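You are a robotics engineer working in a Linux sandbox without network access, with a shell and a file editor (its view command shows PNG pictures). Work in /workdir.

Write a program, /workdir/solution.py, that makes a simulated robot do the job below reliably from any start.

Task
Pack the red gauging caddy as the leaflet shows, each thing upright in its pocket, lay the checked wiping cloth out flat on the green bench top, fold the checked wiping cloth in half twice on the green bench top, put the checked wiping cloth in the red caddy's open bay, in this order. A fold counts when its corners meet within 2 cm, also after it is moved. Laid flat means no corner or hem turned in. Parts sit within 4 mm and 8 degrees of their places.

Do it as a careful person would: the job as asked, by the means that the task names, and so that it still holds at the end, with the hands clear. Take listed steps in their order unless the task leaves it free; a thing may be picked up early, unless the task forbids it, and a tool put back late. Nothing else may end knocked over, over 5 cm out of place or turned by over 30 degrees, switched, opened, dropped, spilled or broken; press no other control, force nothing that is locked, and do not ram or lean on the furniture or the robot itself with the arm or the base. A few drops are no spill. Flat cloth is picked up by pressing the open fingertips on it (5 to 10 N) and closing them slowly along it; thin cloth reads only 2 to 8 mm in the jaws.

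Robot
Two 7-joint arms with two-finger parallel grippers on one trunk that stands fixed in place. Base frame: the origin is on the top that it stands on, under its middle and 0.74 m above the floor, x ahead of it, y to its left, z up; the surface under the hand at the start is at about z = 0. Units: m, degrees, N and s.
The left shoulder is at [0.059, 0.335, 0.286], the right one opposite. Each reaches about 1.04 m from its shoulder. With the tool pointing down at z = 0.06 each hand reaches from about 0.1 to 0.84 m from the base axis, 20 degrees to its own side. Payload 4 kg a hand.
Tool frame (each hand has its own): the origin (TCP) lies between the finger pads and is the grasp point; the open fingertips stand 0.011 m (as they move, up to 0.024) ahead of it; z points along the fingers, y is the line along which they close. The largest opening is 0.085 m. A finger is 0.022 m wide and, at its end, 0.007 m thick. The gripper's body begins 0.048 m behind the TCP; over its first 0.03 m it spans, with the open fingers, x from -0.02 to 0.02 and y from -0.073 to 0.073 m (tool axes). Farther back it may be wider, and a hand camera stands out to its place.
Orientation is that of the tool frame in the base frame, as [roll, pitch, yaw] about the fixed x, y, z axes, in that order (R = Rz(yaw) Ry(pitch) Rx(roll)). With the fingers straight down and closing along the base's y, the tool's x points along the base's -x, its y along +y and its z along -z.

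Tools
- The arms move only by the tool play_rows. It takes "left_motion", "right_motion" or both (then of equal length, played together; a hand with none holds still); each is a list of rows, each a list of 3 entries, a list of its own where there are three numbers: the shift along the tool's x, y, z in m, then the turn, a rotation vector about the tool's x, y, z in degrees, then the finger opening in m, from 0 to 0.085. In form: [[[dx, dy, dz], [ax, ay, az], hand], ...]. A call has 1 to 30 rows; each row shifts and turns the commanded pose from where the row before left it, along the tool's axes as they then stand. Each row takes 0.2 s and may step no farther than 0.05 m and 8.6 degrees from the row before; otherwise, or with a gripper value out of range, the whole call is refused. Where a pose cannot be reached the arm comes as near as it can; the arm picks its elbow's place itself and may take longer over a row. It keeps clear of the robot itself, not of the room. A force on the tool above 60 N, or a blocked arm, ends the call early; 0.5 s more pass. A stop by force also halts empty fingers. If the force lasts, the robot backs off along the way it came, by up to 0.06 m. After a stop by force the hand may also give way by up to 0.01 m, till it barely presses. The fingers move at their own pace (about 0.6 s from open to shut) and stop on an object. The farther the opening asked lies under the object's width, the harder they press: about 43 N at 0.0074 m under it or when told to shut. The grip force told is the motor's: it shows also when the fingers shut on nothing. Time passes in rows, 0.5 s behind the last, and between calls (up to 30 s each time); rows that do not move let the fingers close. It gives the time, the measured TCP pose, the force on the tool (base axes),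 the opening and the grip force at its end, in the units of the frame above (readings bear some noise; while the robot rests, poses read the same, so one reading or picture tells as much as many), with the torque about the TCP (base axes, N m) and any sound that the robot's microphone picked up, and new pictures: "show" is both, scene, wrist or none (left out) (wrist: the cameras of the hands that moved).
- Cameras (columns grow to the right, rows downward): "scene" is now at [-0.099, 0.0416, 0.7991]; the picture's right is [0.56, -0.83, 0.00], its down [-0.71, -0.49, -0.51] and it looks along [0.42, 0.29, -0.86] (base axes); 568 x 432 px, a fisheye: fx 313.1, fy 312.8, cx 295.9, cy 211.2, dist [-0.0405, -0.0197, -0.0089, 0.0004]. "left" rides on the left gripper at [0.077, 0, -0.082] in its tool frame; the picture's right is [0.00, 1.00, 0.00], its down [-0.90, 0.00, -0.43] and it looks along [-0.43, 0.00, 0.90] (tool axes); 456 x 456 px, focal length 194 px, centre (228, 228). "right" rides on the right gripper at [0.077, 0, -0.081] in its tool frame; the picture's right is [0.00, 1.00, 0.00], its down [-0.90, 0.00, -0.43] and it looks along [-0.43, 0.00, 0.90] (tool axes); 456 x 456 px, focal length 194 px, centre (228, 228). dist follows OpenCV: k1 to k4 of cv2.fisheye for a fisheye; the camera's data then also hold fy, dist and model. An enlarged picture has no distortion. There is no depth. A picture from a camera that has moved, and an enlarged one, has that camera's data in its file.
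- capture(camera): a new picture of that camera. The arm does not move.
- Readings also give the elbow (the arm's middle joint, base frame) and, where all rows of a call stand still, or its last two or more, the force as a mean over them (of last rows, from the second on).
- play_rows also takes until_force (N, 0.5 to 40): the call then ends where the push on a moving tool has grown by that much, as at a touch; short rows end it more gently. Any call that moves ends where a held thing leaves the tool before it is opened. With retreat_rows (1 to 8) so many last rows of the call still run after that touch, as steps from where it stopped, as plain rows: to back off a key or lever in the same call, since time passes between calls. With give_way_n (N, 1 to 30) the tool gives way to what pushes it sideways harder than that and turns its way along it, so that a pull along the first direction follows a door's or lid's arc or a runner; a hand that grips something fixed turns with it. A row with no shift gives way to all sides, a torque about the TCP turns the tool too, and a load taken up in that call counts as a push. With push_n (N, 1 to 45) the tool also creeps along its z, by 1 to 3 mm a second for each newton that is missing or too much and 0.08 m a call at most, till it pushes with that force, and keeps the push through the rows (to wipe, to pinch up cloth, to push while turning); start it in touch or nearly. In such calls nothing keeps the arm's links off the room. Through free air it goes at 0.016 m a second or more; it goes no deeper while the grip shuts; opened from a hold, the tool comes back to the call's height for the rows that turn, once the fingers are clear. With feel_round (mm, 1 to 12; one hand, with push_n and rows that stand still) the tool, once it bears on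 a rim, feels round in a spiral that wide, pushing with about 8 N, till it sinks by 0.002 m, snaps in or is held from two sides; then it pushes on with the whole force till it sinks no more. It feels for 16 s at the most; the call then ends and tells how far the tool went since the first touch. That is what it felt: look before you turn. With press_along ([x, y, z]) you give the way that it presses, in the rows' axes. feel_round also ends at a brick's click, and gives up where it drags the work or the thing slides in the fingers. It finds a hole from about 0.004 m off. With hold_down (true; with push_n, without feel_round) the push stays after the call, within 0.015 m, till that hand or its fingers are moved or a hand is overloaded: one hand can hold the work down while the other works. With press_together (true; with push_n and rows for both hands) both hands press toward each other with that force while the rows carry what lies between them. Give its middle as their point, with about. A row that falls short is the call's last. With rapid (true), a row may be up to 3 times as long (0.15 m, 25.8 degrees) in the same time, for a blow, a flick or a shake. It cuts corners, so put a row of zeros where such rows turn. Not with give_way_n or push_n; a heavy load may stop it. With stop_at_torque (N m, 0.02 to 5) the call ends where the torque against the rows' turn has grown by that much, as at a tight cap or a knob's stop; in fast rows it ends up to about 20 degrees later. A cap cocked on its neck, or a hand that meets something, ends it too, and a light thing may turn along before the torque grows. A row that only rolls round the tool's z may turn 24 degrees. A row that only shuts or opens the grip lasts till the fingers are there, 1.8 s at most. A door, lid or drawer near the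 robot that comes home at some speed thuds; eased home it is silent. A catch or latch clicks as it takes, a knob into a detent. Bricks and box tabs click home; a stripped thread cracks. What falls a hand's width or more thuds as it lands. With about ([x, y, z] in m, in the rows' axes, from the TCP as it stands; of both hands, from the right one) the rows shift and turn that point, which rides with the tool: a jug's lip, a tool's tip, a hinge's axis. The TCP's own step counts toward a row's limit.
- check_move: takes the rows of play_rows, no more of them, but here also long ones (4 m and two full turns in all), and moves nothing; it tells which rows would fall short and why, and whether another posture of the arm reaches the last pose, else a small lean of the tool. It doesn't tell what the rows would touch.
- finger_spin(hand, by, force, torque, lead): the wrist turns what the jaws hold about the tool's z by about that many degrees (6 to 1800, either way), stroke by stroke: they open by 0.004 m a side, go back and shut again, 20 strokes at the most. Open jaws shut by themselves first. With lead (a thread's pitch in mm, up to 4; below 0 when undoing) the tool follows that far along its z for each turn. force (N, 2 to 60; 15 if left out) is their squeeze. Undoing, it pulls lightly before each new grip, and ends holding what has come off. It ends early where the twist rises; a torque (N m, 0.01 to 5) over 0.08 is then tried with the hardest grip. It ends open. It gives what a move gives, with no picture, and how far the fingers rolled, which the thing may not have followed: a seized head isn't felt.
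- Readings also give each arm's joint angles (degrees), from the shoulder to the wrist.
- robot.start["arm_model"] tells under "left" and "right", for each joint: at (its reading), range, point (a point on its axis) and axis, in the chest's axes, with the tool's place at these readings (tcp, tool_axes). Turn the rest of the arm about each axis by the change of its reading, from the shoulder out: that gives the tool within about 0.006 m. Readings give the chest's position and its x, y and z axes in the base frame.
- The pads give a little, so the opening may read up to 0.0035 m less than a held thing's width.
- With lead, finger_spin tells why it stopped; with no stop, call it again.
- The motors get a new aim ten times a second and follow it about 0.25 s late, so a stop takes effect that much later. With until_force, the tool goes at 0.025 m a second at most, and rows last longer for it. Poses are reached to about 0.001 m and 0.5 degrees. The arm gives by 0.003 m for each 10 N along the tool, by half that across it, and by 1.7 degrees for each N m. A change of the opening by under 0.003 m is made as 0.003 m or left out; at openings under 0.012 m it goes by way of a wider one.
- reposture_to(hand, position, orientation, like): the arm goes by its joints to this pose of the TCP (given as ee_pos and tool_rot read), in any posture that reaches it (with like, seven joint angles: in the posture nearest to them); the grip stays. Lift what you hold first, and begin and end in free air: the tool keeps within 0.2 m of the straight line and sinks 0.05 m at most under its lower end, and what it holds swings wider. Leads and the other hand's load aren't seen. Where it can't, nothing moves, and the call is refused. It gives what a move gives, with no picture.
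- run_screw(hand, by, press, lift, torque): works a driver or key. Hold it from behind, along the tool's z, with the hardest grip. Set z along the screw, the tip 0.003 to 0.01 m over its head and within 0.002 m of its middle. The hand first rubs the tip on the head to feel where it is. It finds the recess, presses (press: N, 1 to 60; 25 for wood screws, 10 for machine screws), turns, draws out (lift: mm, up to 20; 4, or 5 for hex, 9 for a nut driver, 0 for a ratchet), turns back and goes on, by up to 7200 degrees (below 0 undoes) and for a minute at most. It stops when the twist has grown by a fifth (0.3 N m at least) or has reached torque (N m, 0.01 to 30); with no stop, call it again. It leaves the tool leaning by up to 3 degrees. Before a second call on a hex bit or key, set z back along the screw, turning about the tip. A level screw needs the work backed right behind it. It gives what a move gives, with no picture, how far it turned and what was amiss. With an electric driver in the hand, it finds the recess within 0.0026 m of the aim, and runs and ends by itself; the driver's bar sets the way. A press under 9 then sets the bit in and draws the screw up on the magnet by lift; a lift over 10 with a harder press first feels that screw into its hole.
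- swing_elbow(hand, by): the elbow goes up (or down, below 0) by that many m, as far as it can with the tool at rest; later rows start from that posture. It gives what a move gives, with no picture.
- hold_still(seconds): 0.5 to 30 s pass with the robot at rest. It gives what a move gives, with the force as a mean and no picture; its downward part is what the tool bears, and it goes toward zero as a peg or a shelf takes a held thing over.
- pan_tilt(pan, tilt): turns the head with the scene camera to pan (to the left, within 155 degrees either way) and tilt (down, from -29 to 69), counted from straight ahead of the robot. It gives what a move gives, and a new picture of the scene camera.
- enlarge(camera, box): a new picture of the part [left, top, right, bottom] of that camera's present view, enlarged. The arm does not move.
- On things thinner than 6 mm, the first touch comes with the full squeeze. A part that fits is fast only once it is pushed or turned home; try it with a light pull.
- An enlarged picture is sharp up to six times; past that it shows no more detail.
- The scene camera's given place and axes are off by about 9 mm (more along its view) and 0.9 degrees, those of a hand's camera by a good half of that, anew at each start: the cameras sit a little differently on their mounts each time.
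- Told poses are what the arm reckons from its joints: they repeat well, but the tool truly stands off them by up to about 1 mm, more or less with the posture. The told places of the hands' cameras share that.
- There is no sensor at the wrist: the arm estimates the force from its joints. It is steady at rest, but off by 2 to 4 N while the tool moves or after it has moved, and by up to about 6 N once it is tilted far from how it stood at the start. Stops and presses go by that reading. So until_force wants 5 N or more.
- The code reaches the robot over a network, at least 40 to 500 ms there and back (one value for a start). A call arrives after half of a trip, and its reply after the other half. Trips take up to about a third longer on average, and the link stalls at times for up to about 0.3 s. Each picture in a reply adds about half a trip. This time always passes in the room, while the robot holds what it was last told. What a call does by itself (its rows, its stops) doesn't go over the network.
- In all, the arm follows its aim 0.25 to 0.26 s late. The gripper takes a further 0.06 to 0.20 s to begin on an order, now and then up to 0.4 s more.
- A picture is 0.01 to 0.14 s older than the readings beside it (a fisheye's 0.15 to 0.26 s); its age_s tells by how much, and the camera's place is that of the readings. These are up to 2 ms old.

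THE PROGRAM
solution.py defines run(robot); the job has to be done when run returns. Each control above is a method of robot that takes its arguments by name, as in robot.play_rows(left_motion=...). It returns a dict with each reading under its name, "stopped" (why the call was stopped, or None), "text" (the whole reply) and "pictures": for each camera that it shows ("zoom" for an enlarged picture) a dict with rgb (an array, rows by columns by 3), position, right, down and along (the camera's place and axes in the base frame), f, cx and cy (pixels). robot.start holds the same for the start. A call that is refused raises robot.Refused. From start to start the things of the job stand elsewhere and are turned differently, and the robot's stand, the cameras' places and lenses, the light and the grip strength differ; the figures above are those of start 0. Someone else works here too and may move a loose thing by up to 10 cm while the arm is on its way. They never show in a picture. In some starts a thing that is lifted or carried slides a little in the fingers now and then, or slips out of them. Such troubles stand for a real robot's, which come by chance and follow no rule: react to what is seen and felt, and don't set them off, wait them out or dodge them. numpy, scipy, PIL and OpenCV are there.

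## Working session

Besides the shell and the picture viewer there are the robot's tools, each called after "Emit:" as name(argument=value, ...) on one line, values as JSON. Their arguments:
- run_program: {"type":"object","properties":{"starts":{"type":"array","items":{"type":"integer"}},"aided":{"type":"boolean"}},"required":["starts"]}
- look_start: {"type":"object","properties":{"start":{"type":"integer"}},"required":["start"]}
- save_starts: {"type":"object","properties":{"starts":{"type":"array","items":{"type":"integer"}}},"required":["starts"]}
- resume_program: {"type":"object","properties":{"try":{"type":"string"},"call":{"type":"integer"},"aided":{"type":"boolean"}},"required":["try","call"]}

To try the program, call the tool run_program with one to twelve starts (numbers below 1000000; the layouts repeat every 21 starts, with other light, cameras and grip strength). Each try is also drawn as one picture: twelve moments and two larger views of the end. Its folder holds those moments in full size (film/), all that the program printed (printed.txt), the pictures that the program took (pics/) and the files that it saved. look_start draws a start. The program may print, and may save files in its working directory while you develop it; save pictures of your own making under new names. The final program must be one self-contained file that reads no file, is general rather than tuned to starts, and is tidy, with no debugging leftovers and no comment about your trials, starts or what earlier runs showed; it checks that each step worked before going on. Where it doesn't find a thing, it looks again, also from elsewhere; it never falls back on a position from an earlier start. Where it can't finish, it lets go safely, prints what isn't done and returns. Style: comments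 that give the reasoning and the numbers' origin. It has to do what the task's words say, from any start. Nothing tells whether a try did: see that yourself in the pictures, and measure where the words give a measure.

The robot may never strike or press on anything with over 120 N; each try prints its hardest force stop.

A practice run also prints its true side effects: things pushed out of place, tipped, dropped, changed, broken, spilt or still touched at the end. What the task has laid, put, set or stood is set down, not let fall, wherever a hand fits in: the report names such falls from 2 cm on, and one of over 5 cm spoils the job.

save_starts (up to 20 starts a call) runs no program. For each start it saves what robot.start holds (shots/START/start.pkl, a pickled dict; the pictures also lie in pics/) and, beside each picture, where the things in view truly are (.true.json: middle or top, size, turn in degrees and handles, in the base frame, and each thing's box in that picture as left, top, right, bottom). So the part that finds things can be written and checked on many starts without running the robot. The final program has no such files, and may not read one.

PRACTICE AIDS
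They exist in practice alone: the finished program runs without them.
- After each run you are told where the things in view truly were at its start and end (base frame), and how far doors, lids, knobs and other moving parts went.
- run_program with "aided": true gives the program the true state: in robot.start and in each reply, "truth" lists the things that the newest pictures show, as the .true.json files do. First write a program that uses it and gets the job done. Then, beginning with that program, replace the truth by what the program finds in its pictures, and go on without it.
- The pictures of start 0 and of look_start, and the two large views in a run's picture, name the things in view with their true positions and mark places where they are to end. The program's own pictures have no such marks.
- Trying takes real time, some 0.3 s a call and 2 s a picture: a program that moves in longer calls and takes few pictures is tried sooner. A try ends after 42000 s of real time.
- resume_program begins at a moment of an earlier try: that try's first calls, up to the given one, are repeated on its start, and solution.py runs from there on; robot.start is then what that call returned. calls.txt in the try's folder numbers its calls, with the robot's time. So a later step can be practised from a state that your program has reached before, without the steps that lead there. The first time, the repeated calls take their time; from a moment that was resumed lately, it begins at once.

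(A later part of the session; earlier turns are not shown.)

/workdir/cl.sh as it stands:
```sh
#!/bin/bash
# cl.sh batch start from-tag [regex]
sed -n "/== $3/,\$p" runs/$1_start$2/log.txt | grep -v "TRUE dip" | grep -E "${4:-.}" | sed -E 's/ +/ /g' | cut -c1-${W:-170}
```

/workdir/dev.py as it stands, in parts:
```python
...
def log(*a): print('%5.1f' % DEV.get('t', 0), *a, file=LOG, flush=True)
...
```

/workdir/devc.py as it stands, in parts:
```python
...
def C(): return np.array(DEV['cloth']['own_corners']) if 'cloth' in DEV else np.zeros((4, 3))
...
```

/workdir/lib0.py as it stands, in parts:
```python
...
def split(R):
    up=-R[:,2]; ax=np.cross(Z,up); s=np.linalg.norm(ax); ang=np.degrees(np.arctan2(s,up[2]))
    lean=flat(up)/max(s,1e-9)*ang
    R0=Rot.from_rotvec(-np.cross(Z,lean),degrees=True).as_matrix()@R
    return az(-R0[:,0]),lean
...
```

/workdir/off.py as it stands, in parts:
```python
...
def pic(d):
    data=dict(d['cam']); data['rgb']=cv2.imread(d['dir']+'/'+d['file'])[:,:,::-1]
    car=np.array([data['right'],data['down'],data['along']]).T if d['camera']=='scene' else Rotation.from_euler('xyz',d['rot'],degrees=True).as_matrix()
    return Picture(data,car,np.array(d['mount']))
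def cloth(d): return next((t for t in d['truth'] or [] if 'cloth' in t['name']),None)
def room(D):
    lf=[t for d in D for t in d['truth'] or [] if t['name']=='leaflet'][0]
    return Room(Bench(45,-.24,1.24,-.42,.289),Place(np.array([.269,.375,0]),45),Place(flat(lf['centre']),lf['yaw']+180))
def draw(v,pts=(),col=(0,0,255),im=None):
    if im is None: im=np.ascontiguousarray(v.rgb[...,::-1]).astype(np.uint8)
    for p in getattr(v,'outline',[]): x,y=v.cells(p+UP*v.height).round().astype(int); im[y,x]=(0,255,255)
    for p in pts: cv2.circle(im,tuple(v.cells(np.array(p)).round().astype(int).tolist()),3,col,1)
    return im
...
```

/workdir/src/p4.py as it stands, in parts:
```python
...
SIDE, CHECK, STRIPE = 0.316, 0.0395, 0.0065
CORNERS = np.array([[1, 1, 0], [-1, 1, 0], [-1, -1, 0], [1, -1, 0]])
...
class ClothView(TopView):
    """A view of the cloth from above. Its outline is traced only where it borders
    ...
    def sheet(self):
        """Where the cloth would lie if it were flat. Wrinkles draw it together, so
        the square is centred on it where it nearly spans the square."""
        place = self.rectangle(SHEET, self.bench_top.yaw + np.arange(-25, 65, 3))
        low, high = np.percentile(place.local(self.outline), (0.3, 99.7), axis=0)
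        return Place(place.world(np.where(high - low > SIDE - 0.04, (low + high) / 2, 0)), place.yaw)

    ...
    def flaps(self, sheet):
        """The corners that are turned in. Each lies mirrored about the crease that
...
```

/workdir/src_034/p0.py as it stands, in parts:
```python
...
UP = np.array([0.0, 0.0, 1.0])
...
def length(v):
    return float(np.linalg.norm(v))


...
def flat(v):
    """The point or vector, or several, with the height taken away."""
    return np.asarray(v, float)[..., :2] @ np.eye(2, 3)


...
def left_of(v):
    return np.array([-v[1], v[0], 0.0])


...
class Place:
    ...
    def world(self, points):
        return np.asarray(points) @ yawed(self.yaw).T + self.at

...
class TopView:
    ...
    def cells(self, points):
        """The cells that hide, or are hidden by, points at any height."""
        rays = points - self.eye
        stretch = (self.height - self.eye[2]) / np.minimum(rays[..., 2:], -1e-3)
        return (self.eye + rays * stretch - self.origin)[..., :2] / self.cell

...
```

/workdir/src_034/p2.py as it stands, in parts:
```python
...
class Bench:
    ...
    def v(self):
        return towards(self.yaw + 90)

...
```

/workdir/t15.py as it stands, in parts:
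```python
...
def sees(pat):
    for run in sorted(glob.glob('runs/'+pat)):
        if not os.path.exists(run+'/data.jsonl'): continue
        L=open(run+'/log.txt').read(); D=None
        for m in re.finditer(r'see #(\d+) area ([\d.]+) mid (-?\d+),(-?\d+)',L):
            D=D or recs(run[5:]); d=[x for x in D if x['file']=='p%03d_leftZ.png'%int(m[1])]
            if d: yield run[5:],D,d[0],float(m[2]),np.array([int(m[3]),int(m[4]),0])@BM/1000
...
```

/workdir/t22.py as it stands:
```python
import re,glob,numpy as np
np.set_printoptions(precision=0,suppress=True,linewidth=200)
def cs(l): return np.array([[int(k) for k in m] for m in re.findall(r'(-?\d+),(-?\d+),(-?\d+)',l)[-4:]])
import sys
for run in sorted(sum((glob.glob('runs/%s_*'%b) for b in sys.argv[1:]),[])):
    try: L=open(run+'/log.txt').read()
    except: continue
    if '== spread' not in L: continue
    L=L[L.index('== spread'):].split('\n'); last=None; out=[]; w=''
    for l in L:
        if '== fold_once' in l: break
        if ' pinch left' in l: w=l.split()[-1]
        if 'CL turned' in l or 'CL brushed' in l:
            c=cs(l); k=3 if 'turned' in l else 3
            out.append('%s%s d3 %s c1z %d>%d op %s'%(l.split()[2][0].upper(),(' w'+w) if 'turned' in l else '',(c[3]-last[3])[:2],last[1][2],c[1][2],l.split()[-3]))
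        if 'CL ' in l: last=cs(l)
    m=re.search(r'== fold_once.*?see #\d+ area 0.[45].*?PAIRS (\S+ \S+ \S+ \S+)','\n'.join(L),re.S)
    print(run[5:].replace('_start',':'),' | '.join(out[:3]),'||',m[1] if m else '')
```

Emit:
run_program(starts=[103,104,105,106,107,108,109,110,111,112,113,114], aided=true)

```text
start 103: the program ran to its end; ended at 350 s after 158 calls; force stops 0; side effects: none; picture: runs/035_start103/film.png
truly, at the start (base frame, m): dip bottle middle [0.166, 0.055, 0.048], turned 125.0 degrees; dip bottle middle [0.173, -0.113, 0.048], turned 146.0 degrees; dip tape middle [0.14, 0.213, 0.032], turned -45.0 degrees; water paste tub middle [0.203, 0.203, 0.026], turned -59.0 degrees; fuel paste tub middle [0.267, 0.016, 0.029], turned 100.0 degrees; dip weight middle [0.337, 0.11, 0.044], turned 24.0 degrees; safety torch middle [0.075, 0.231, 0.048], turned -97.0 degrees; cased thermometer middle [0.117, -0.018, 0.072], turned -135.0 degrees; checked wiping cloth middle [0.521, 0.634, 0.004], its own corners [[0.469, 0.662, 0.002], [0.33, 0.522, 0.014], [0.611, 0.647, 0.002], [0.711, 0.733, 0.001]], 69% lying open; green bench top top [0.403, 0.304, 0.0], turned -135.0 degrees; red caddy's open bay top [0.218, 0.425, 0.004], turned -135.0 degrees; gauging caddy middle [0.269, 0.375, 0.019], turned -135.0 degrees; leaflet middle [0.555, 0.248, 0.133], turned -133.0 degrees
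truly, at the end (base frame, m): dip bottle middle [0.166, 0.055, 0.048], turned 125.0 degrees; dip bottle middle [0.173, -0.113, 0.048], turned 146.0 degrees; dip tape middle [0.14, 0.213, 0.032], turned -45.0 degrees; water paste tub middle [0.203, 0.203, 0.026], turned -59.0 degrees; fuel paste tub middle [0.267, 0.016, 0.029], turned 100.0 degrees; dip weight middle [0.337, 0.11, 0.044], turned 24.0 degrees; safety torch middle [0.075, 0.231, 0.048], turned -97.0 degrees; cased thermometer middle [0.117, -0.018, 0.072], turned -135.0 degrees; checked wiping cloth middle [0.22, 0.423, 0.009], its own corners [[0.322, 0.425, 0.005], [0.321, 0.432, 0.011], [0.333, 0.429, 0.006], [0.329, 0.43, 0.005]], 27% lying open; green bench top top [0.403, 0.304, 0.0], turned -135.0 degrees; red caddy's open bay top [0.218, 0.425, 0.004], turned -135.0 degrees

start 104: the program ran to its end; ended at 278 s after 164 calls; force stops 0; side effects: none; picture: runs/035_start104/film.png
truly, at the start (base frame, m): dip bottle middle [0.288, -0.087, 0.048], turned 45.0 degrees; dip bottle middle [0.241, -0.032, 0.048], turned -39.0 degrees; dip tape middle [0.276, 0.138, 0.032], turned -13.0 degrees; water paste tub middle [0.211, 0.216, 0.026], turned 57.0 degrees; fuel paste tub middle [0.177, 0.049, 0.029], turned -161.0 degrees; dip weight middle [0.126, 0.237, 0.044], turned 69.0 degrees; safety torch middle [0.13, 0.105, 0.048], turned 17.0 degrees; cased thermometer middle [0.117, -0.018, 0.072], turned -135.0 degrees; checked wiping cloth middle [0.528, 0.59, 0.004], its own corners [[0.486, 0.631, 0.002], [0.315, 0.532, 0.014], [0.619, 0.58, 0.002], [0.738, 0.635, 0.001]], 69% lying open; green bench top top [0.403, 0.304, 0.0], turned -135.0 degrees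; red caddy's open bay top [0.218, 0.425, 0.004], turned -135.0 degrees; leaflet middle [0.545, 0.137, 0.133], turned -130.0 degrees; gauging caddy middle [0.269, 0.375, 0.019], turned -135.0 degrees
truly, at the end (base frame, m): dip bottle middle [0.288, -0.087, 0.048], turned 45.0 degrees; dip bottle middle [0.241, -0.032, 0.048], turned -39.0 degrees; dip tape middle [0.276, 0.138, 0.032], turned -13.0 degrees; water paste tub middle [0.211, 0.216, 0.026], turned 57.0 degrees; fuel paste tub middle [0.177, 0.049, 0.029], turned -161.0 degrees; dip weight middle [0.126, 0.237, 0.044], turned 69.0 degrees; safety torch middle [0.13, 0.105, 0.048], turned 17.0 degrees; cased thermometer middle [0.117, -0.018, 0.072], turned -135.0 degrees; checked wiping cloth middle [0.22, 0.428, 0.009], its own corners [[0.325, 0.431, 0.005], [0.319, 0.428, 0.011], [0.33, 0.424, 0.007], [0.329, 0.436, 0.007]], 27% lying open; green bench top top [0.403, 0.304, 0.0], turned -135.0 degrees; red caddy's open bay top [0.218, 0.425, 0.004], turned -135.0 degrees

start 105: the program ran to its end; ended at 293 s after 162 calls; force stops 0; side effects: none; picture: runs/035_start105/film.png
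truly, at the start (base frame, m): dip bottle middle [0.298, 0.128, 0.048], turned -137.0 degrees; dip bottle middle [0.243, 0.079, 0.048], turned -117.0 degrees; dip tape middle [0.052, 0.214, 0.032], turned -108.0 degrees; water paste tub middle [0.218, -0.088, 0.026], turned 87.0 degrees; fuel paste tub middle [0.141, 0.153, 0.029], turned -145.0 degrees; dip weight middle [0.173, 0.233, 0.044], turned -79.0 degrees; safety torch middle [0.194, 0.035, 0.048], turned 150.0 degrees; cased thermometer middle [0.117, -0.018, 0.072], turned -135.0 degrees; checked wiping cloth middle [0.543, 0.629, 0.004], its own corners [[0.5, 0.668, 0.002], [0.331, 0.567, 0.014], [0.634, 0.62, 0.002], [0.752, 0.679, 0.001]], 69% lying open; green bench top top [0.403, 0.304, 0.0], turned -135.0 degrees; red caddy's open bay top [0.218, 0.425, 0.004], turned -135.0 degrees; leaflet middle [0.519, 0.106, 0.133], turned -142.0 degrees; gauging caddy middle [0.269, 0.375, 0.019], turned -135.0 degrees
truly, at the end (base frame, m): dip bottle middle [0.298, 0.128, 0.048], turned -137.0 degrees; dip bottle middle [0.243, 0.079, 0.048], turned -117.0 degrees; dip tape middle [0.052, 0.214, 0.032], turned -108.0 degrees; water paste tub middle [0.218, -0.088, 0.026], turned 87.0 degrees; fuel paste tub middle [0.141, 0.153, 0.029], turned -145.0 degrees; dip weight middle [0.173, 0.233, 0.044], turned -79.0 degrees; safety torch middle [0.194, 0.035, 0.048], turned 150.0 degrees; cased thermometer middle [0.117, -0.018, 0.072], turned -135.0 degrees; checked wiping cloth middle [0.221, 0.426, 0.01], its own corners [[0.325, 0.422, 0.005], [0.319, 0.43, 0.012], [0.332, 0.422, 0.008], [0.334, 0.426, 0.007]], 26% lying open; green bench top top [0.403, 0.304, 0.0], turned -135.0 degrees; red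 caddy's open bay top [0.218, 0.425, 0.004], turned -135.0 degrees

start 106: the program ran to its end; ended at 287 s after 169 calls; force stops 0; side effects: none; picture: runs/035_start106/film.png
truly, at the start (base frame, m): dip bottle middle [0.311, 0.118, 0.048], turned -59.0 degrees; dip bottle middle [0.179, -0.044, 0.048], turned -111.0 degrees; dip tape middle [0.153, 0.183, 0.032], turned 154.0 degrees; water paste tub middle [0.243, 0.081, 0.026], turned 42.0 degrees; fuel paste tub middle [0.04, 0.237, 0.029], turned -153.0 degrees; dip weight middle [0.225, 0.148, 0.044], turned -175.0 degrees; safety torch middle [0.179, 0.099, 0.048], turned 155.0 degrees; cased thermometer middle [0.117, -0.018, 0.072], turned -135.0 degrees; checked wiping cloth middle [0.512, 0.63, 0.004], its own corners [[0.464, 0.663, 0.002], [0.312, 0.537, 0.014], [0.604, 0.635, 0.002], [0.711, 0.711, 0.001]], 69% lying open; green bench top top [0.403, 0.304, 0.0], turned -135.0 degrees; red caddy's open bay top [0.218, 0.425, 0.004], turned -135.0 degrees; leaflet middle [0.533, 0.13, 0.133], turned -134.0 degrees; gauging caddy middle [0.269, 0.375, 0.019], turned -135.0 degrees
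truly, at the end (base frame, m): dip bottle middle [0.311, 0.118, 0.048], turned -59.0 degrees; dip bottle middle [0.179, -0.044, 0.048], turned -111.0 degrees; dip tape middle [0.153, 0.183, 0.032], turned 154.0 degrees; water paste tub middle [0.243, 0.081, 0.026], turned 42.0 degrees; fuel paste tub middle [0.04, 0.237, 0.029], turned -153.0 degrees; dip weight middle [0.225, 0.148, 0.044], turned -175.0 degrees; safety torch middle [0.179, 0.099, 0.048], turned 155.0 degrees; cased thermometer middle [0.117, -0.018, 0.072], turned -135.0 degrees; checked wiping cloth middle [0.22, 0.428, 0.009], its own corners [[0.322, 0.429, 0.005], [0.32, 0.43, 0.01], [0.333, 0.428, 0.007], [0.331, 0.433, 0.006]], 27% lying open; green bench top top [0.403, 0.304, 0.0], turned -135.0 degrees; red caddy's open bay top [0.218, 0.425, 0.004], turned -135.0 degrees

start 107: the program ran to its end; ended at 285 s after 162 calls; force stops 0; side effects: none; picture: runs/035_start107/film.png
truly, at the start (base frame, m): dip bottle middle [0.305, 0.135, 0.048], turned -130.0 degrees; dip bottle middle [0.101, 0.233, 0.048], turned -79.0 degrees; dip tape middle [0.121, 0.073, 0.032], turned 85.0 degrees; water paste tub middle [0.2, 0.139, 0.026], turned 61.0 degrees; fuel paste tub middle [0.194, 0.004, 0.029], turned -86.0 degrees; dip weight middle [0.23, 0.082, 0.044], turned 33.0 degrees; safety torch middle [0.261, -0.026, 0.048], turned 18.0 degrees; cased thermometer middle [0.117, -0.018, 0.072], turned -135.0 degrees; checked wiping cloth middle [0.519, 0.596, 0.004], its own corners [[0.47, 0.629, 0.002], [0.317, 0.505, 0.014], [0.61, 0.599, 0.002], [0.719, 0.673, 0.001]], 69% lying open; green bench top top [0.403, 0.304, 0.0], turned -135.0 degrees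; red caddy's open bay top [0.218, 0.425, 0.004], turned -135.0 degrees; leaflet middle [0.489, 0.114, 0.133], turned -136.0 degrees; gauging caddy middle [0.269, 0.375, 0.019], turned -135.0 degrees
truly, at the end (base frame, m): dip bottle middle [0.305, 0.135, 0.048], turned -130.0 degrees; dip bottle middle [0.101, 0.233, 0.048], turned -79.0 degrees; dip tape middle [0.121, 0.073, 0.032], turned 85.0 degrees; water paste tub middle [0.2, 0.139, 0.026], turned 61.0 degrees; fuel paste tub middle [0.194, 0.004, 0.029], turned -86.0 degrees; dip weight middle [0.23, 0.082, 0.044], turned 33.0 degrees; safety torch middle [0.261, -0.026, 0.048], turned 18.0 degrees; cased thermometer middle [0.117, -0.018, 0.072], turned -135.0 degrees; checked wiping cloth middle [0.222, 0.427, 0.011], its own corners [[0.326, 0.424, 0.005], [0.317, 0.425, 0.012], [0.33, 0.423, 0.008], [0.336, 0.427, 0.007]], 25% lying open; green bench top top [0.403, 0.304, 0.0], turned -135.0 degrees; red caddy's open bay top [0.218, 0.425, 0.004], turned -135.0 degrees

start 108: the program ran to its end; ended at 434 s after 227 calls; force stops 0; side effects: none; picture: runs/035_start108/film.png
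truly, at the start (base frame, m): dip bottle middle [0.304, -0.063, 0.048], turned -113.0 degrees; dip bottle middle [0.218, 0.13, 0.048], turned -125.0 degrees; dip tape middle [0.037, 0.139, 0.032], turned -177.0 degrees; water paste tub middle [0.141, 0.252, 0.026], turned 17.0 degrees; fuel paste tub middle [0.138, 0.121, 0.029], turned -154.0 degrees; dip weight middle [0.044, 0.22, 0.044], turned -148.0 degrees; safety torch middle [0.1, 0.076, 0.048], turned -163.0 degrees; cased thermometer middle [0.117, -0.018, 0.072], turned -135.0 degrees; checked wiping cloth middle [0.477, 0.625, 0.004], its own corners [[0.435, 0.665, 0.002], [0.263, 0.569, 0.014], [0.568, 0.613, 0.002], [0.687, 0.668, 0.001]], 69% lying open; green bench top top [0.403, 0.304, 0.0], turned -135.0 degrees; red caddy's open bay top [0.218, 0.425, 0.004], turned -135.0 degrees; leaflet middle [0.479, 0.175, 0.133], turned -135.0 degrees; gauging caddy middle [0.269, 0.375, 0.019], turned -135.0 degrees
truly, at the end (base frame, m): dip bottle middle [0.304, -0.063, 0.048], turned -113.0 degrees; dip bottle middle [0.218, 0.13, 0.048], turned -125.0 degrees; dip tape middle [0.037, 0.139, 0.032], turned -177.0 degrees; water paste tub middle [0.141, 0.252, 0.026], turned 17.0 degrees; fuel paste tub middle [0.138, 0.121, 0.029], turned -154.0 degrees; dip weight middle [0.044, 0.22, 0.044], turned -148.0 degrees; safety torch middle [0.1, 0.076, 0.048], turned -163.0 degrees; cased thermometer middle [0.117, -0.018, 0.072], turned -135.0 degrees; checked wiping cloth middle [0.546, 0.629, 0.002], its own corners [[0.442, 0.826, 0.001], [0.367, 0.594, 0.011], [0.658, 0.476, 0.003], [0.742, 0.729, 0.001]], 91% lying open; green bench top top [0.403, 0.304, 0.0], turned -135.0 degrees; red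 caddy's open bay top [0.218, 0.425, 0.004], turned -135.0 degrees

start 109: the program ran to its end; ended at 414 s after 237 calls; force stops 0; side effects: none; picture: runs/035_start109/film.png
truly, at the start (base frame, m): dip bottle middle [0.115, 0.092, 0.048], turned 76.0 degrees; dip bottle middle [0.188, 0.162, 0.048], turned 27.0 degrees; dip tape middle [-0.004, 0.152, 0.032], turned -93.0 degrees; water paste tub middle [0.192, -0.087, 0.026], turned 45.0 degrees; fuel paste tub middle [0.182, 0.045, 0.029], turned -81.0 degrees; dip weight middle [0.28, 0.074, 0.044], turned 96.0 degrees; safety torch middle [0.115, 0.245, 0.048], turned 115.0 degrees; cased thermometer middle [0.117, -0.018, 0.072], turned -135.0 degrees; checked wiping cloth middle [0.536, 0.587, 0.004], its own corners [[0.489, 0.621, 0.002], [0.333, 0.5, 0.014], [0.628, 0.589, 0.002], [0.737, 0.661, 0.001]], 70% lying open; green bench top top [0.403, 0.304, 0.0], turned -135.0 degrees; red caddy's open bay top [0.218, 0.425, 0.004], turned -135.0 degrees; leaflet middle [0.549, 0.133, 0.133], turned -139.0 degrees; gauging caddy middle [0.269, 0.375, 0.019], turned -135.0 degrees
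truly, at the end (base frame, m): dip bottle middle [0.115, 0.092, 0.048], turned 76.0 degrees; dip bottle middle [0.188, 0.162, 0.048], turned 27.0 degrees; dip tape middle [-0.004, 0.152, 0.032], turned -93.0 degrees; water paste tub middle [0.192, -0.087, 0.026], turned 45.0 degrees; fuel paste tub middle [0.182, 0.045, 0.029], turned -81.0 degrees; dip weight middle [0.28, 0.074, 0.044], turned 96.0 degrees; safety torch middle [0.115, 0.245, 0.048], turned 115.0 degrees; cased thermometer middle [0.117, -0.018, 0.072], turned -135.0 degrees; checked wiping cloth middle [0.53, 0.624, 0.002], its own corners [[0.439, 0.83, 0.001], [0.347, 0.597, 0.012], [0.63, 0.46, 0.005], [0.734, 0.709, 0.001]], 91% lying open; green bench top top [0.403, 0.304, 0.0], turned -135.0 degrees; red caddy's open bay top [0.218, 0.425, 0.004], turned -135.0 degrees

start 110: the program ran to its end; ended at 309 s after 161 calls; force stops 0; side effects: none; picture: runs/035_start110/film.png
truly, at the start (base frame, m): dip bottle middle [0.047, 0.226, 0.048], turned 64.0 degrees; dip bottle middle [0.147, 0.234, 0.048], turned -48.0 degrees; dip tape middle [0.094, 0.08, 0.032], turned 100.0 degrees; water paste tub middle [0.1, 0.177, 0.026], turned -28.0 degrees; fuel paste tub middle [0.273, 0.131, 0.029], turned 75.0 degrees; dip weight middle [0.194, 0.18, 0.044], turned -113.0 degrees; safety torch middle [0.227, 0.012, 0.048], turned -49.0 degrees; cased thermometer middle [0.117, -0.018, 0.072], turned -135.0 degrees; checked wiping cloth middle [0.508, 0.621, 0.004], its own corners [[0.455, 0.645, 0.002], [0.327, 0.494, 0.014], [0.597, 0.643, 0.002], [0.69, 0.735, 0.001]], 69% lying open; green bench top top [0.403, 0.304, 0.0], turned -135.0 degrees; red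 caddy's open bay top [0.218, 0.425, 0.004], turned -135.0 degrees; gauging caddy middle [0.269, 0.375, 0.019], turned -135.0 degrees; leaflet middle [0.581, 0.189, 0.133], turned -135.0 degrees
truly, at the end (base frame, m): dip bottle middle [0.047, 0.226, 0.048], turned 64.0 degrees; dip bottle middle [0.147, 0.234, 0.048], turned -48.0 degrees; dip tape middle [0.094, 0.08, 0.032], turned 100.0 degrees; water paste tub middle [0.1, 0.177, 0.026], turned -28.0 degrees; fuel paste tub middle [0.273, 0.131, 0.029], turned 75.0 degrees; dip weight middle [0.194, 0.18, 0.044], turned -113.0 degrees; safety torch middle [0.227, 0.012, 0.048], turned -49.0 degrees; cased thermometer middle [0.117, -0.018, 0.072], turned -135.0 degrees; checked wiping cloth middle [0.221, 0.425, 0.009], its own corners [[0.326, 0.428, 0.005], [0.317, 0.427, 0.013], [0.331, 0.426, 0.008], [0.334, 0.431, 0.007]], 27% lying open; green bench top top [0.403, 0.304, 0.0], turned -135.0 degrees; red caddy's open bay top [0.218, 0.425, 0.004], turned -135.0 degrees

start 111: the program ran to its end; ended at 329 s after 165 calls; force stops 0; side effects: none; picture: runs/035_start111/film.png
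truly, at the start (base frame, m): dip bottle middle [0.204, 0.124, 0.048], turned 69.0 degrees; dip bottle middle [0.159, 0.046, 0.048], turned 145.0 degrees; dip tape middle [0.285, 0.028, 0.032], turned -54.0 degrees; water paste tub middle [0.351, -0.095, 0.026], turned 108.0 degrees; fuel paste tub middle [0.225, 0.205, 0.029], turned 98.0 degrees; dip weight middle [0.274, 0.163, 0.044], turned 10.0 degrees; safety torch middle [0.1, 0.141, 0.048], turned 146.0 degrees; cased thermometer middle [0.117, -0.018, 0.072], turned -135.0 degrees; checked wiping cloth middle [0.489, 0.629, 0.004], its own corners [[0.451, 0.673, 0.002], [0.271, 0.594, 0.014], [0.578, 0.61, 0.002], [0.702, 0.651, 0.001]], 69% lying open; green bench top top [0.403, 0.304, 0.0], turned -135.0 degrees; red caddy's open bay top [0.218, 0.425, 0.004], turned -135.0 degrees; leaflet middle [0.533, 0.155, 0.133], turned -134.0 degrees; gauging caddy middle [0.269, 0.375, 0.019], turned -135.0 degrees
truly, at the end (base frame, m): dip bottle middle [0.204, 0.124, 0.048], turned 69.0 degrees; dip bottle middle [0.159, 0.046, 0.048], turned 145.0 degrees; dip tape middle [0.285, 0.028, 0.032], turned -54.0 degrees; water paste tub middle [0.351, -0.095, 0.026], turned 108.0 degrees; fuel paste tub middle [0.225, 0.205, 0.029], turned 98.0 degrees; dip weight middle [0.274, 0.163, 0.044], turned 10.0 degrees; safety torch middle [0.1, 0.141, 0.048], turned 146.0 degrees; cased thermometer middle [0.117, -0.018, 0.072], turned -135.0 degrees; checked wiping cloth middle [0.219, 0.424, 0.009], its own corners [[0.322, 0.425, 0.005], [0.318, 0.43, 0.014], [0.33, 0.43, 0.017], [0.329, 0.429, 0.007]], 27% lying open; green bench top top [0.403, 0.304, 0.0], turned -135.0 degrees; red caddy's open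 bay top [0.218, 0.425, 0.004], turned -135.0 degrees

start 112: the program ran to its end; ended at 328 s after 161 calls; force stops 0; side effects: none; picture: runs/035_start112/film.png
truly, at the start (base frame, m): dip bottle middle [0.259, -0.035, 0.048], turned -109.0 degrees; dip bottle middle [0.255, 0.146, 0.048], turned -64.0 degrees; dip tape middle [0.148, 0.112, 0.032], turned 62.0 degrees; water paste tub middle [0.146, 0.254, 0.026], turned 67.0 degrees; fuel paste tub middle [0.168, -0.101, 0.029], turned 145.0 degrees; dip weight middle [0.194, 0.207, 0.044], turned -14.0 degrees; safety torch middle [0.089, 0.192, 0.048], turned 79.0 degrees; cased thermometer middle [0.117, -0.018, 0.072], turned -135.0 degrees; checked wiping cloth middle [0.55, 0.611, 0.004], its own corners [[0.509, 0.653, 0.002], [0.335, 0.559, 0.014], [0.641, 0.598, 0.002], [0.76, 0.65, 0.001]], 70% lying open; green bench top top [0.403, 0.304, 0.0], turned -135.0 degrees; red caddy's open bay top [0.218, 0.425, 0.004], turned -135.0 degrees; leaflet middle [0.484, 0.115, 0.133], turned -130.0 degrees; gauging caddy middle [0.269, 0.375, 0.019], turned -135.0 degrees
truly, at the end (base frame, m): dip bottle middle [0.259, -0.035, 0.048], turned -109.0 degrees; dip bottle middle [0.255, 0.146, 0.048], turned -64.0 degrees; dip tape middle [0.148, 0.112, 0.032], turned 62.0 degrees; water paste tub middle [0.146, 0.254, 0.026], turned 67.0 degrees; fuel paste tub middle [0.168, -0.101, 0.029], turned 145.0 degrees; dip weight middle [0.194, 0.207, 0.044], turned -14.0 degrees; safety torch middle [0.089, 0.192, 0.048], turned 79.0 degrees; cased thermometer middle [0.117, -0.018, 0.072], turned -135.0 degrees; checked wiping cloth middle [0.222, 0.424, 0.009], its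 own corners [[0.329, 0.421, 0.005], [0.321, 0.432, 0.01], [0.332, 0.426, 0.008], [0.333, 0.424, 0.007]], 27% lying open; green bench top top [0.403, 0.304, 0.0], turned -135.0 degrees; red caddy's open bay top [0.218, 0.425, 0.004], turned -135.0 degrees

start 113: the program ran to its end; ended at 279 s after 164 calls; force stops 0; side effects: none; picture: runs/035_start113/film.png
truly, at the start (base frame, m): dip bottle middle [0.221, -0.088, 0.048], turned 107.0 degrees; dip bottle middle [0.236, 0.177, 0.048], turned -45.0 degrees; dip tape middle [0.093, 0.098, 0.032], turned -76.0 degrees; water paste tub middle [0.053, 0.197, 0.026], turned 164.0 degrees; fuel paste tub middle [0.167, 0.083, 0.029], turned 156.0 degrees; dip weight middle [0.187, 0.143, 0.044], turned -135.0 degrees; safety torch middle [0.299, 0.118, 0.048], turned 141.0 degrees; cased thermometer middle [0.117, -0.018, 0.072], turned -135.0 degrees; checked wiping cloth middle [0.547, 0.611, 0.004], its own corners [[0.497, 0.641, 0.002], [0.351, 0.508, 0.014], [0.639, 0.62, 0.002], [0.742, 0.7, 0.001]], 70% lying open; green bench top top [0.403, 0.304, 0.0], turned -135.0 degrees; red caddy's open bay top [0.218, 0.425, 0.004], turned -135.0 degrees; leaflet middle [0.462, 0.079, 0.133], turned -138.0 degrees; gauging caddy middle [0.269, 0.375, 0.019], turned -135.0 degrees
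truly, at the end (base frame, m): dip bottle middle [0.221, -0.088, 0.048], turned 107.0 degrees; dip bottle middle [0.236, 0.177, 0.048], turned -45.0 degrees; dip tape middle [0.093, 0.098, 0.032], turned -76.0 degrees; water paste tub middle [0.053, 0.197, 0.026], turned 164.0 degrees; fuel paste tub middle [0.167, 0.083, 0.029], turned 156.0 degrees; dip weight middle [0.187, 0.143, 0.044], turned -135.0 degrees; safety torch middle [0.299, 0.118, 0.048], turned 141.0 degrees; cased thermometer middle [0.117, -0.018, 0.072], turned -135.0 degrees; checked wiping cloth middle [0.221, 0.424, 0.009], its own corners [[0.326, 0.426, 0.005], [0.319, 0.433, 0.012], [0.332, 0.428, 0.007], [0.332, 0.431, 0.006]], 26% lying open; green bench top top [0.403, 0.304, 0.0], turned -135.0 degrees; red caddy's open bay top [0.218, 0.425, 0.004], turned -135.0 degrees

start 114: the program ran to its end; ended at 312 s after 175 calls; force stops 0; side effects: none; picture: runs/035_start114/film.png
truly, at the start (base frame, m): dip bottle middle [0.007, 0.202, 0.048], turned -155.0 degrees; dip bottle middle [0.208, -0.056, 0.048], turned -107.0 degrees; dip tape middle [0.125, 0.231, 0.032], turned -72.0 degrees; water paste tub middle [0.319, 0.081, 0.026], turned 177.0 degrees; fuel paste tub middle [0.17, 0.057, 0.029], turned 134.0 degrees; dip weight middle [0.199, 0.149, 0.044], turned -12.0 degrees; safety torch middle [0.236, 0.208, 0.048], turned -141.0 degrees; cased thermometer middle [0.117, -0.018, 0.072], turned -135.0 degrees; checked wiping cloth middle [0.549, 0.588, 0.004], its own corners [[0.504, 0.626, 0.002], [0.34, 0.516, 0.014], [0.641, 0.584, 0.002], [0.755, 0.648, 0.001]], 69% lying open; green bench top top [0.403, 0.304, 0.0], turned -135.0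 degrees; red caddy's open bay top [0.218, 0.425, 0.004], turned -135.0 degrees; gauging caddy middle [0.269, 0.375, 0.019], turned -135.0 degrees; leaflet middle [0.598, 0.18, 0.133], turned -131.0 degrees
truly, at the end (base frame, m): dip bottle middle [0.007, 0.202, 0.048], turned -155.0 degrees; dip bottle middle [0.208, -0.056, 0.048], turned -107.0 degrees; dip tape middle [0.125, 0.231, 0.032], turned -72.0 degrees; water paste tub middle [0.319, 0.081, 0.026], turned 177.0 degrees; fuel paste tub middle [0.17, 0.057, 0.029], turned 134.0 degrees; dip weight middle [0.199, 0.149, 0.044], turned -12.0 degrees; safety torch middle [0.236, 0.208, 0.048], turned -141.0 degrees; cased thermometer middle [0.117, -0.018, 0.072], turned -135.0 degrees; checked wiping cloth middle [0.223, 0.428, 0.01], its own corners [[0.328, 0.425, 0.005], [0.319, 0.428, 0.012], [0.332, 0.426, 0.008], [0.336, 0.429, 0.007]], 26% lying open; green bench top top [0.403, 0.304, 0.0], turned -135.0 degrees; red caddy's open bay top [0.218, 0.425, 0.004], turned -135.0 degrees
```

```bash
cd /workdir && cat > sm.sh <<'E'
#!/bin/bash
# sm.sh batch : one summary line per try
for r in runs/$1_*; do f=$r/log.txt; [ -f $f ] || continue
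echo "$(basename $r | sed 's/.*start//') $(grep -m1 VAR $f | sed -E 's/.*VAR //; s/.left.: 0.0125, .right.: //') | pl $(grep -c ploughed $f) | w $(sed -n '/== fold_once/,$p' $f | grep -E ' pinch (left|right)' | awk '{printf "%s%s ",substr($3,1,1),$6}')| M1 $(sed -n '/== fold_once/,$p' $f | grep 'CL seen PAIRS' | head -1 | awk '{print $6,$8}') | $(grep 'SPREAD' $f | grep -E 'seen|END' | awk '{printf "%s ",$5}')| $(grep -E 'GIVEUP|Error|stowed' $f | cut -c7-80 | tr '\n' ' ')"; done
E
chmod +x sm.sh; ./sm.sh 035; python t22.py 035 | cut -c1-150; for s in 108 109; do W=150 ./cl.sh 035 $s spread 'CL (turned|ploughed|brushed)|flaps|slide|NEAR|GIVE|#[0-9]+ left' | head -24; done
```

```text
103 1 {0.019} provoke True | pl 0 | w l2.5 r2.5 | M1 -4,-5 0,-7 | 14 14 13 | stowed True 
104 11 {0.019} provoke False | pl 0 | w l2.4 r2.4 | M1 -4,-6 -1,-3 | 17 16 13 | stowed True 
105 8 {0.019} provoke False | pl 0 | w l4.4 r2.3 | M1 -4,-9 1,-5 | 12 12 16 | stowed True 
106 10 {0.01} provoke False | pl 0 | w l4.1 r0.0 r3.0 | M1 -7,-6 -0,-6 | 14 14 13 | stowed True 
107 6 {0.019} provoke False | pl 0 | w l3.1 r2.3 | M1 -4,-6 -2,-8 | 16 16 20 | stowed True 
108 3 {0.019} provoke True | pl 5 | w | M1  | | GIVEUP the cloth does not lie flat 
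109 4 {0.024} provoke True | pl 5 | w | M1  | | GIVEUP the cloth does not lie flat 
110 0 {0.01} provoke False | pl 0 | w l4.8 r2.6 | M1 -6,-7 -4,-9 | 16 17 18 | stowed True 
111 9 {0.024} provoke False | pl 0 | w l2.4 r4.0 | M1 -8,-4 -6,-7 | 10 13 15 | stowed True 
112 2 {0.024} provoke True | pl 0 | w l2.3 r2.3 | M1 -3,-7 -8,-6 | 10 10 15 | stowed True 
113 7 {0.024} provoke False | pl 0 | w l2.4 r2.4 | M1 -5,-8 -2,-5 | 11 11 15 | stowed True 
114 5 {0.01} provoke False | pl 0 | w l2.5 r0.0 r2.5 | M1 -6,-5 1,-4 | 15 15 18 | stowed True 
035:103 T w2.8 d3 [-1 -7] c1z 9>1 op 0.9 | B d3 [0 0] c1z 1>1 op 0.98 || 2-1 -4,-5 3-0 0,-7
035:104 T w2.7 d3 [-30 -49] c1z 8>1 op 0.89 | B d3 [0 0] c1z 1>1 op 0.98 || 2-1 -4,-6 3-0 -1,-3
035:105 T w2.3 d3 [-21 -39] c1z 8>1 op 0.89 | B d3 [0 0] c1z 1>1 op 0.98 || 2-1 -4,-9 3-0 1,-5
035:106 T w4.1 d3 [-21 -33] c1z 9>1 op 0.89 | B d3 [ 0 -1] c1z 1>1 op 0.98 || 2-1 -7,-6 3-0 -0,-6
035:107 T w2.3 d3 [-52 -73] c1z 8>1 op 0.89 | B d3 [4 4] c1z 1>1 op 0.98 || 2-1 -4,-6 3-0 -2,-8
035:108 T w2.7 d3 [-1  0] c1z 13>10 op 0.79 | T w2.4 d3 [-45  23] c1z 10>-97 op 0.65 || 
035:109 T w2.3 d3 [2 0] c1z 8>7 op 0.79 | T w2.3 d3 [-34  31] c1z 7>-85 op 0.64 || 
035:110 T w2.6 d3 [-51 -75] c1z 9>1 op 0.9 | B d3 [4 5] c1z 1>1 op 0.98 || 2-1 -6,-7 3-0 -4,-9
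035:111 T w1.9 d3 [-58 -80] c1z 11>1 op 0.89 | B d3 [38 40] c1z 1>1 op 0.94 || 2-1 -8,-4 3-0 -6,-7
035:112 T w2.3 d3 [ 0 -7] c1z 8>1 op 0.89 | B d3 [ 1 -1] c1z 1>1 op 0.99 || 2-1 -3,-7 3-0 -8,-6
035:113 T w2.4 d3 [-47 -70] c1z 8>1 op 0.9 | B d3 [1 2] c1z 1>1 op 0.98 || 2-1 -5,-8 3-0 -2,-5
035:114 T w2.5 d3 [-35 -52] c1z 8>1 op 0.89 | B d3 [0 0] c1z 1>1 op 0.98 || 2-1 -6,-5 3-0 1,-4
 69.4 flaps ['reach 214 err -1.8,-0.5', 'reach 172 err -2.4,-3.3']
 76.1 #42 left 469.7,616.8,11.8 w 85.2 F [-0.5 -2.2 1.3] stopped in row 1 (left hand): the force on the tool changed by as much
 78.9 slide 768,104,0 [('790,100,0', 9)]
 81.8 flaps ['reach 215 err -1.1,-0.5', 'reach 200 err -23.2,-35.5']
 89.5 #50 left 575.5,620.2,24.7 w 32.4 F [2.3 0.4 0.1] stopped in row 1 (left hand): the force on the tool changed by as much
109.3 #58 left 591.9,516.2,25.3 w 11.7 F [ 0.3 -0.7 1.8] stopped in row 1 (left hand): the force on the tool changed by as much
113.0 CL turned 789,160,2 648,215,10 728,-87,15 989,7,1 open 0.79 top 0.025
116.9 flaps ['reach 202 err -23.9,-35.2', 'reach 25 err -3.2,-65.9']
123.9 #66 left 418.6,653.1,24.3 w 30.3 F [ 0.2 -0.2 -0.5] stopped in row 1 (left hand): the force on the tool changed by as much
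143.5 #74 left 383.0,747.0,25.0 w 12.0 F [ 1.5 -1.3 0.3] stopped in row 1 (left hand): the force on the tool changed by as much
147.2 CL turned 933,241,35 863,338,-97 701,132,3 944,30,1 open 0.65 top 0.041
154.0 flaps ['reach 161 err 97.9,-7.6']
161.3 #85 left 459.4,776.8,11.6 w 85.2 F [-1. 0.1 2.6] stopped in row 1 (left hand): the force on the tool changed by as much
168.0 slide 874,225,0 [('780,60,0', 0)]
170.4 flaps ['reach 214 err -14.5,-52.5', 'reach 186 err -100.0,-26.0']
177.2 #93 left 482.4,610.7,11.8 w 85.2 F [-0.9 -1. 0.3] stopped in row 1 (left hand): the force on the tool changed by as much
181.6 slide 773,91,0 [('790,100,0', 49)]
184.5 flaps ['reach 170 err -75.5,-41.5', 'reach 168 err 72.6,-1.7', 'reach 59 err -41.0,-0.5']
193.9 #101 left 657.3,628.2,25.0 w 12.0 F [-0.6 -0.3 2. ] stopped in row 1 (left hand): the force on the tool changed by as much
205.1 #106 left 574.5,700.4,25.1 w 12.0 F [-1.3 -0.5 0.3] stopped in row 1 (left hand): the force on the tool changed by as much
215.6 NEAR left caddy 9
217.2 #111 left 297.3,565.1,23.8 w 11.7 F [-0.2 -2.4 0.7] stopped in row 1 (left hand): the force on the tool changed by as much
220.9 CL ploughed 23.3,25.7,169.2 874,252,13 722,217,29 747,-89,3 1008,-29,1 open 0.77 top 0.036
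224.3 flaps ['reach 165 err 20.5,-85.8', 'reach 92 err 21.8,10.3']
 70.9 flaps ['reach 214 err -0.6,-1.6', 'reach 199 err -21.7,-38.4']
 77.2 #50 left 531.4,576.6,12.4 w 85.3 F [-1.1 0.7 -0.2] stopped in row 1 (left hand): the force on the tool changed by as much
 80.7 slide 783,32,0 [('788,103,0', -3)]
 83.4 flaps ['reach 213 err -0.8,-1.4', 'reach 170 err -2.4,-6.6']
 90.3 #58 left 577.0,615.0,25.5 w 32.8 F [0.6 0.3 0.3] stopped in row 1 (left hand): the force on the tool changed by as much
104.8 #66 left 598.5,513.2,26.1 w 12.5 F [0.2 1.6 0.1] stopped in row 1 (left hand): the force on the tool changed by as much
108.2 CL turned 794,155,2 652,211,7 733,-93,11 989,-1,1 open 0.79 top 0.026
112.0 flaps ['reach 202 err -24.4,-37.1', 'reach 71 err -0.4,-0.4']
118.2 #74 left 424.8,650.8,25.1 w 29.9 F [-1.1 -1.1 -1. ] stopped in row 1 (left hand): the force on the tool changed by as much
137.2 #82 left 390.1,743.8,26.4 w 11.7 F [ 0.4 -0.4 -0.7] stopped in row 1 (left hand): the force on the tool changed by as much
141.2 CL turned 903,251,39 851,334,-85 704,112,3 955,30,1 open 0.64 top 0.039
147.6 flaps ['reach 198 err 68.3,-40.3', 'reach 58 err -40.2,9.8']
154.2 #93 left 447.0,752.5,12.1 w 85.3 F [-1.3 0.3 -0.2] stopped in row 1 (left hand): the force on the tool changed by as much
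159.7 slide 848,216,0 [('788,98,0', 40)]
162.5 flaps ['reach 147 err 34.2,25.3', 'reach 104 err 6.0,8.4']
169.4 #101 left 480.4,650.2,12.4 w 85.3 F [-1.1 -0.5 -0.1] stopped in row 1 (left hand): the force on the tool changed by as much
172.8 slide 799,119,0 [('779,58,0', 0)]
175.3 flaps ['reach 141 err 31.9,28.3', 'reach 109 err 6.7,1.8']
184.0 #109 left 652.7,650.6,25.7 w 11.7 F [-0.7 0.1 -0.1] stopped in row 1 (left hand): the force on the tool changed by as much
192.7 #114 left 553.9,700.0,25.8 w 11.7 F [-0.1 -0.2 -0.6] stopped in row 1 (left hand): the force on the tool changed by as much
201.6 #119 left 454.2,745.1,26.0 w 11.7 F [0.6 0.2 0.3] stopped in row 1 (left hand): the force on the tool changed by as much
205.3 CL ploughed 21.4,21.7,24.2 931,273,1 697,190,12 786,-112,4 1037,-21,1 open 0.9 top 0.015
211.4 flaps ['reach 50 err -1.5,-6.3']
217.3 #130 left 545.7,653.4,12.5 w 85.3 F [-0.5 -0.5 -1.1] stopped in row 1 (left hand): the force on the tool changed by as much
```

```bash
cd /workdir && cat > t21.py <<'E'
from t15 import *
ims=[]
for pat in sys.argv[1:]:
    pat,idx=pat.split(':'); S=list(sees(pat))
    for i in eval(idx):
        run,D,d,area,mid=S[i]; v=ClothView(pic(d),mid,room(D),half=.25); sh=v.sheet(); F=v.flaps(sh)
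        im=draw(v,list(np.array(cloth(d)['own_corners'])))
        for f in F: cv2.line(im,*[tuple(v.cells(p+UP*.003).round().astype(int).tolist()) for p in (f.tip,f.home)],(0,0,0),1)
        cv2.polylines(im,[v.cells(sh.world(CORNERS*SIDE/2)+UP*.003).round().astype(np.int32)],True,(0,0,255),1); ims.append(im)
sheet(ims,4,400)
E
python t21.py 035_start108:1,2,3,-1 035_start109:1,2,3,6,7,8,9,-1;  W=150 ./cl.sh 035 109 spread 'CL (turned|ploughed|brushed)|flaps|slide|NEAR|GIVE' | tail -12
```

```text
271.1 slide 820,75,0 [('779,58,0', 0)]
274.7 flaps []
306.9 CL ploughed 29.2,35.1,32.9 922,264,1 690,171,12 786,-127,4 1038,-33,1 open 0.91 top 0.015
312.8 flaps []
323.9 slide 845,62,0 [('779,58,0', 0)]
327.4 flaps []
358.4 CL ploughed 29.4,36.9,33.5 911,280,1 680,182,12 783,-115,4 1033,-13,1 open 0.91 top 0.014
365.1 flaps []
376.4 slide 839,77,0 [('779,58,0', 0)]
380.0 flaps []
410.4 CL ploughed 28.9,39.9,34.6 897,276,1 668,177,12 771,-120,5 1020,-18,1 open 0.91 top 0.015
410.4 GIVEUP the cloth does not lie flat
```

View /tmp/a.png

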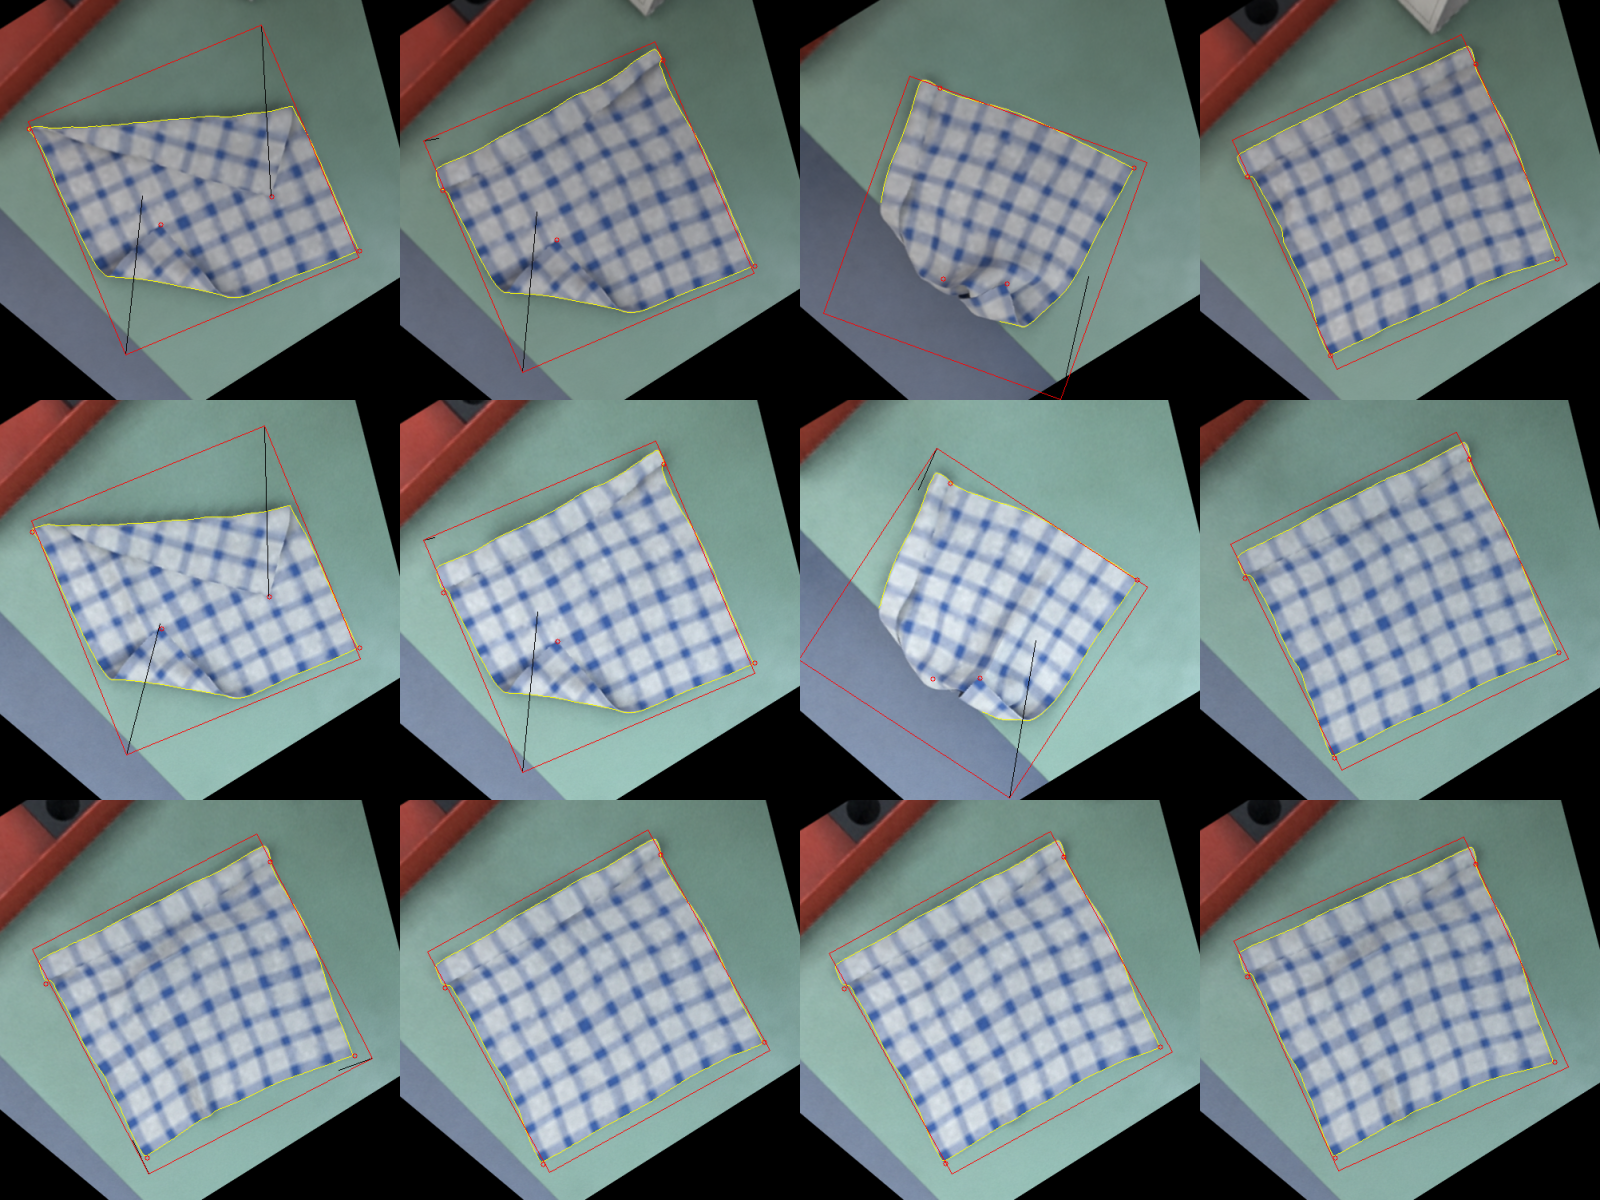

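```bash
cd /workdir && cat > t26.py <<'E'
import t15
from t15 import *
G=ClothView.flaps.__globals__; mc=G['match_checks']; rec=[]
def m2(view,guess,points,sides,face=1):
    r=mc(view,guess,points,sides,face); rec.append((guess,r)); return r
G['match_checks']=m2
rows=[]
for b in sys.argv[1:]:
  for run,D,d,area,mid in sees(b+'_*'):
    if d['tag']!='spread' or run[9:] in('43','50','74','108','109'): continue
    try: R=room(D)
    except IndexError: continue
    v=ClothView(pic(d),mid,R)
    if not v.area or not cloth(d): continue
    sh=v.sheet(); rec.clear(); F=v.flaps(sh); C=np.array(cloth(d)['own_corners'])
    for g,(b2,a) in rec:
        f=min(F,key=lambda f:length(f.tip-flat(b2.at if a>.5 else g.at))); k=np.linalg.norm(flat(C-f.tip),axis=1).argmin()
        ax=np.array([f.outward,left_of(f.outward)])
        rows.append((k,area>.74,*(ax@(g.at-C[k])*1000),*(ax@(b2.at-C[k])*1000),a*100,f.reach*1000))
rows=np.array(rows)
for k,o in ((2,0),(0,0),(0,1)):
    r=rows[(rows[:,0]==k)&(rows[:,1]==o)][:,2:]; print('corner',k,'after turn' if o else 'before',len(r)); print(np.percentile(r,(0,5,25,50,75,95,100),axis=0).round())
E
python t26.py 028 029 030 035
```

```text
corner 2 before 82
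[[ -0.   3.  -2.  -3.  73. 211.]
 [  1.   6.  -0.  -2.  74. 213.]
 [  3.   8.   0.  -1.  77. 213.]
 [  5.   8.   1.  -0.  78. 214.]
 [  6.  10.   2.  -0.  79. 215.]
 [  9.  13.   2.   1.  80. 218.]
 [ 10.  18.   4.   1.  81. 220.]]
corner 0 before 83
[[-24.   9. -33.  -5.  50. 167.]
 [-21.  12. -33.   0.  63. 169.]
 [-20.  16. -31.   2.  65. 171.]
 [-19.  17.  -5.   3.  67. 172.]
 [-17.  19.  -3.  28.  69. 199.]
 [-15.  21.  -3.  30.  70. 201.]
 [-12.  21.   2.  31.  72. 202.]]
corner 0 after turn 41
[[-21.  -7.  -6.  -0.  65. 161.]
 [-21.  -7.  -6.   1.  67. 163.]
 [-19.  -5.  -5.   1.  68. 169.]
 [-17.  -3.  -4.   2.  69. 170.]
 [-15.   0.  -4.   3.  70. 171.]
 [ -7.  25.  -3.   3.  71. 172.]
 [ -5.  26.  -3.   4.  73. 172.]]
```

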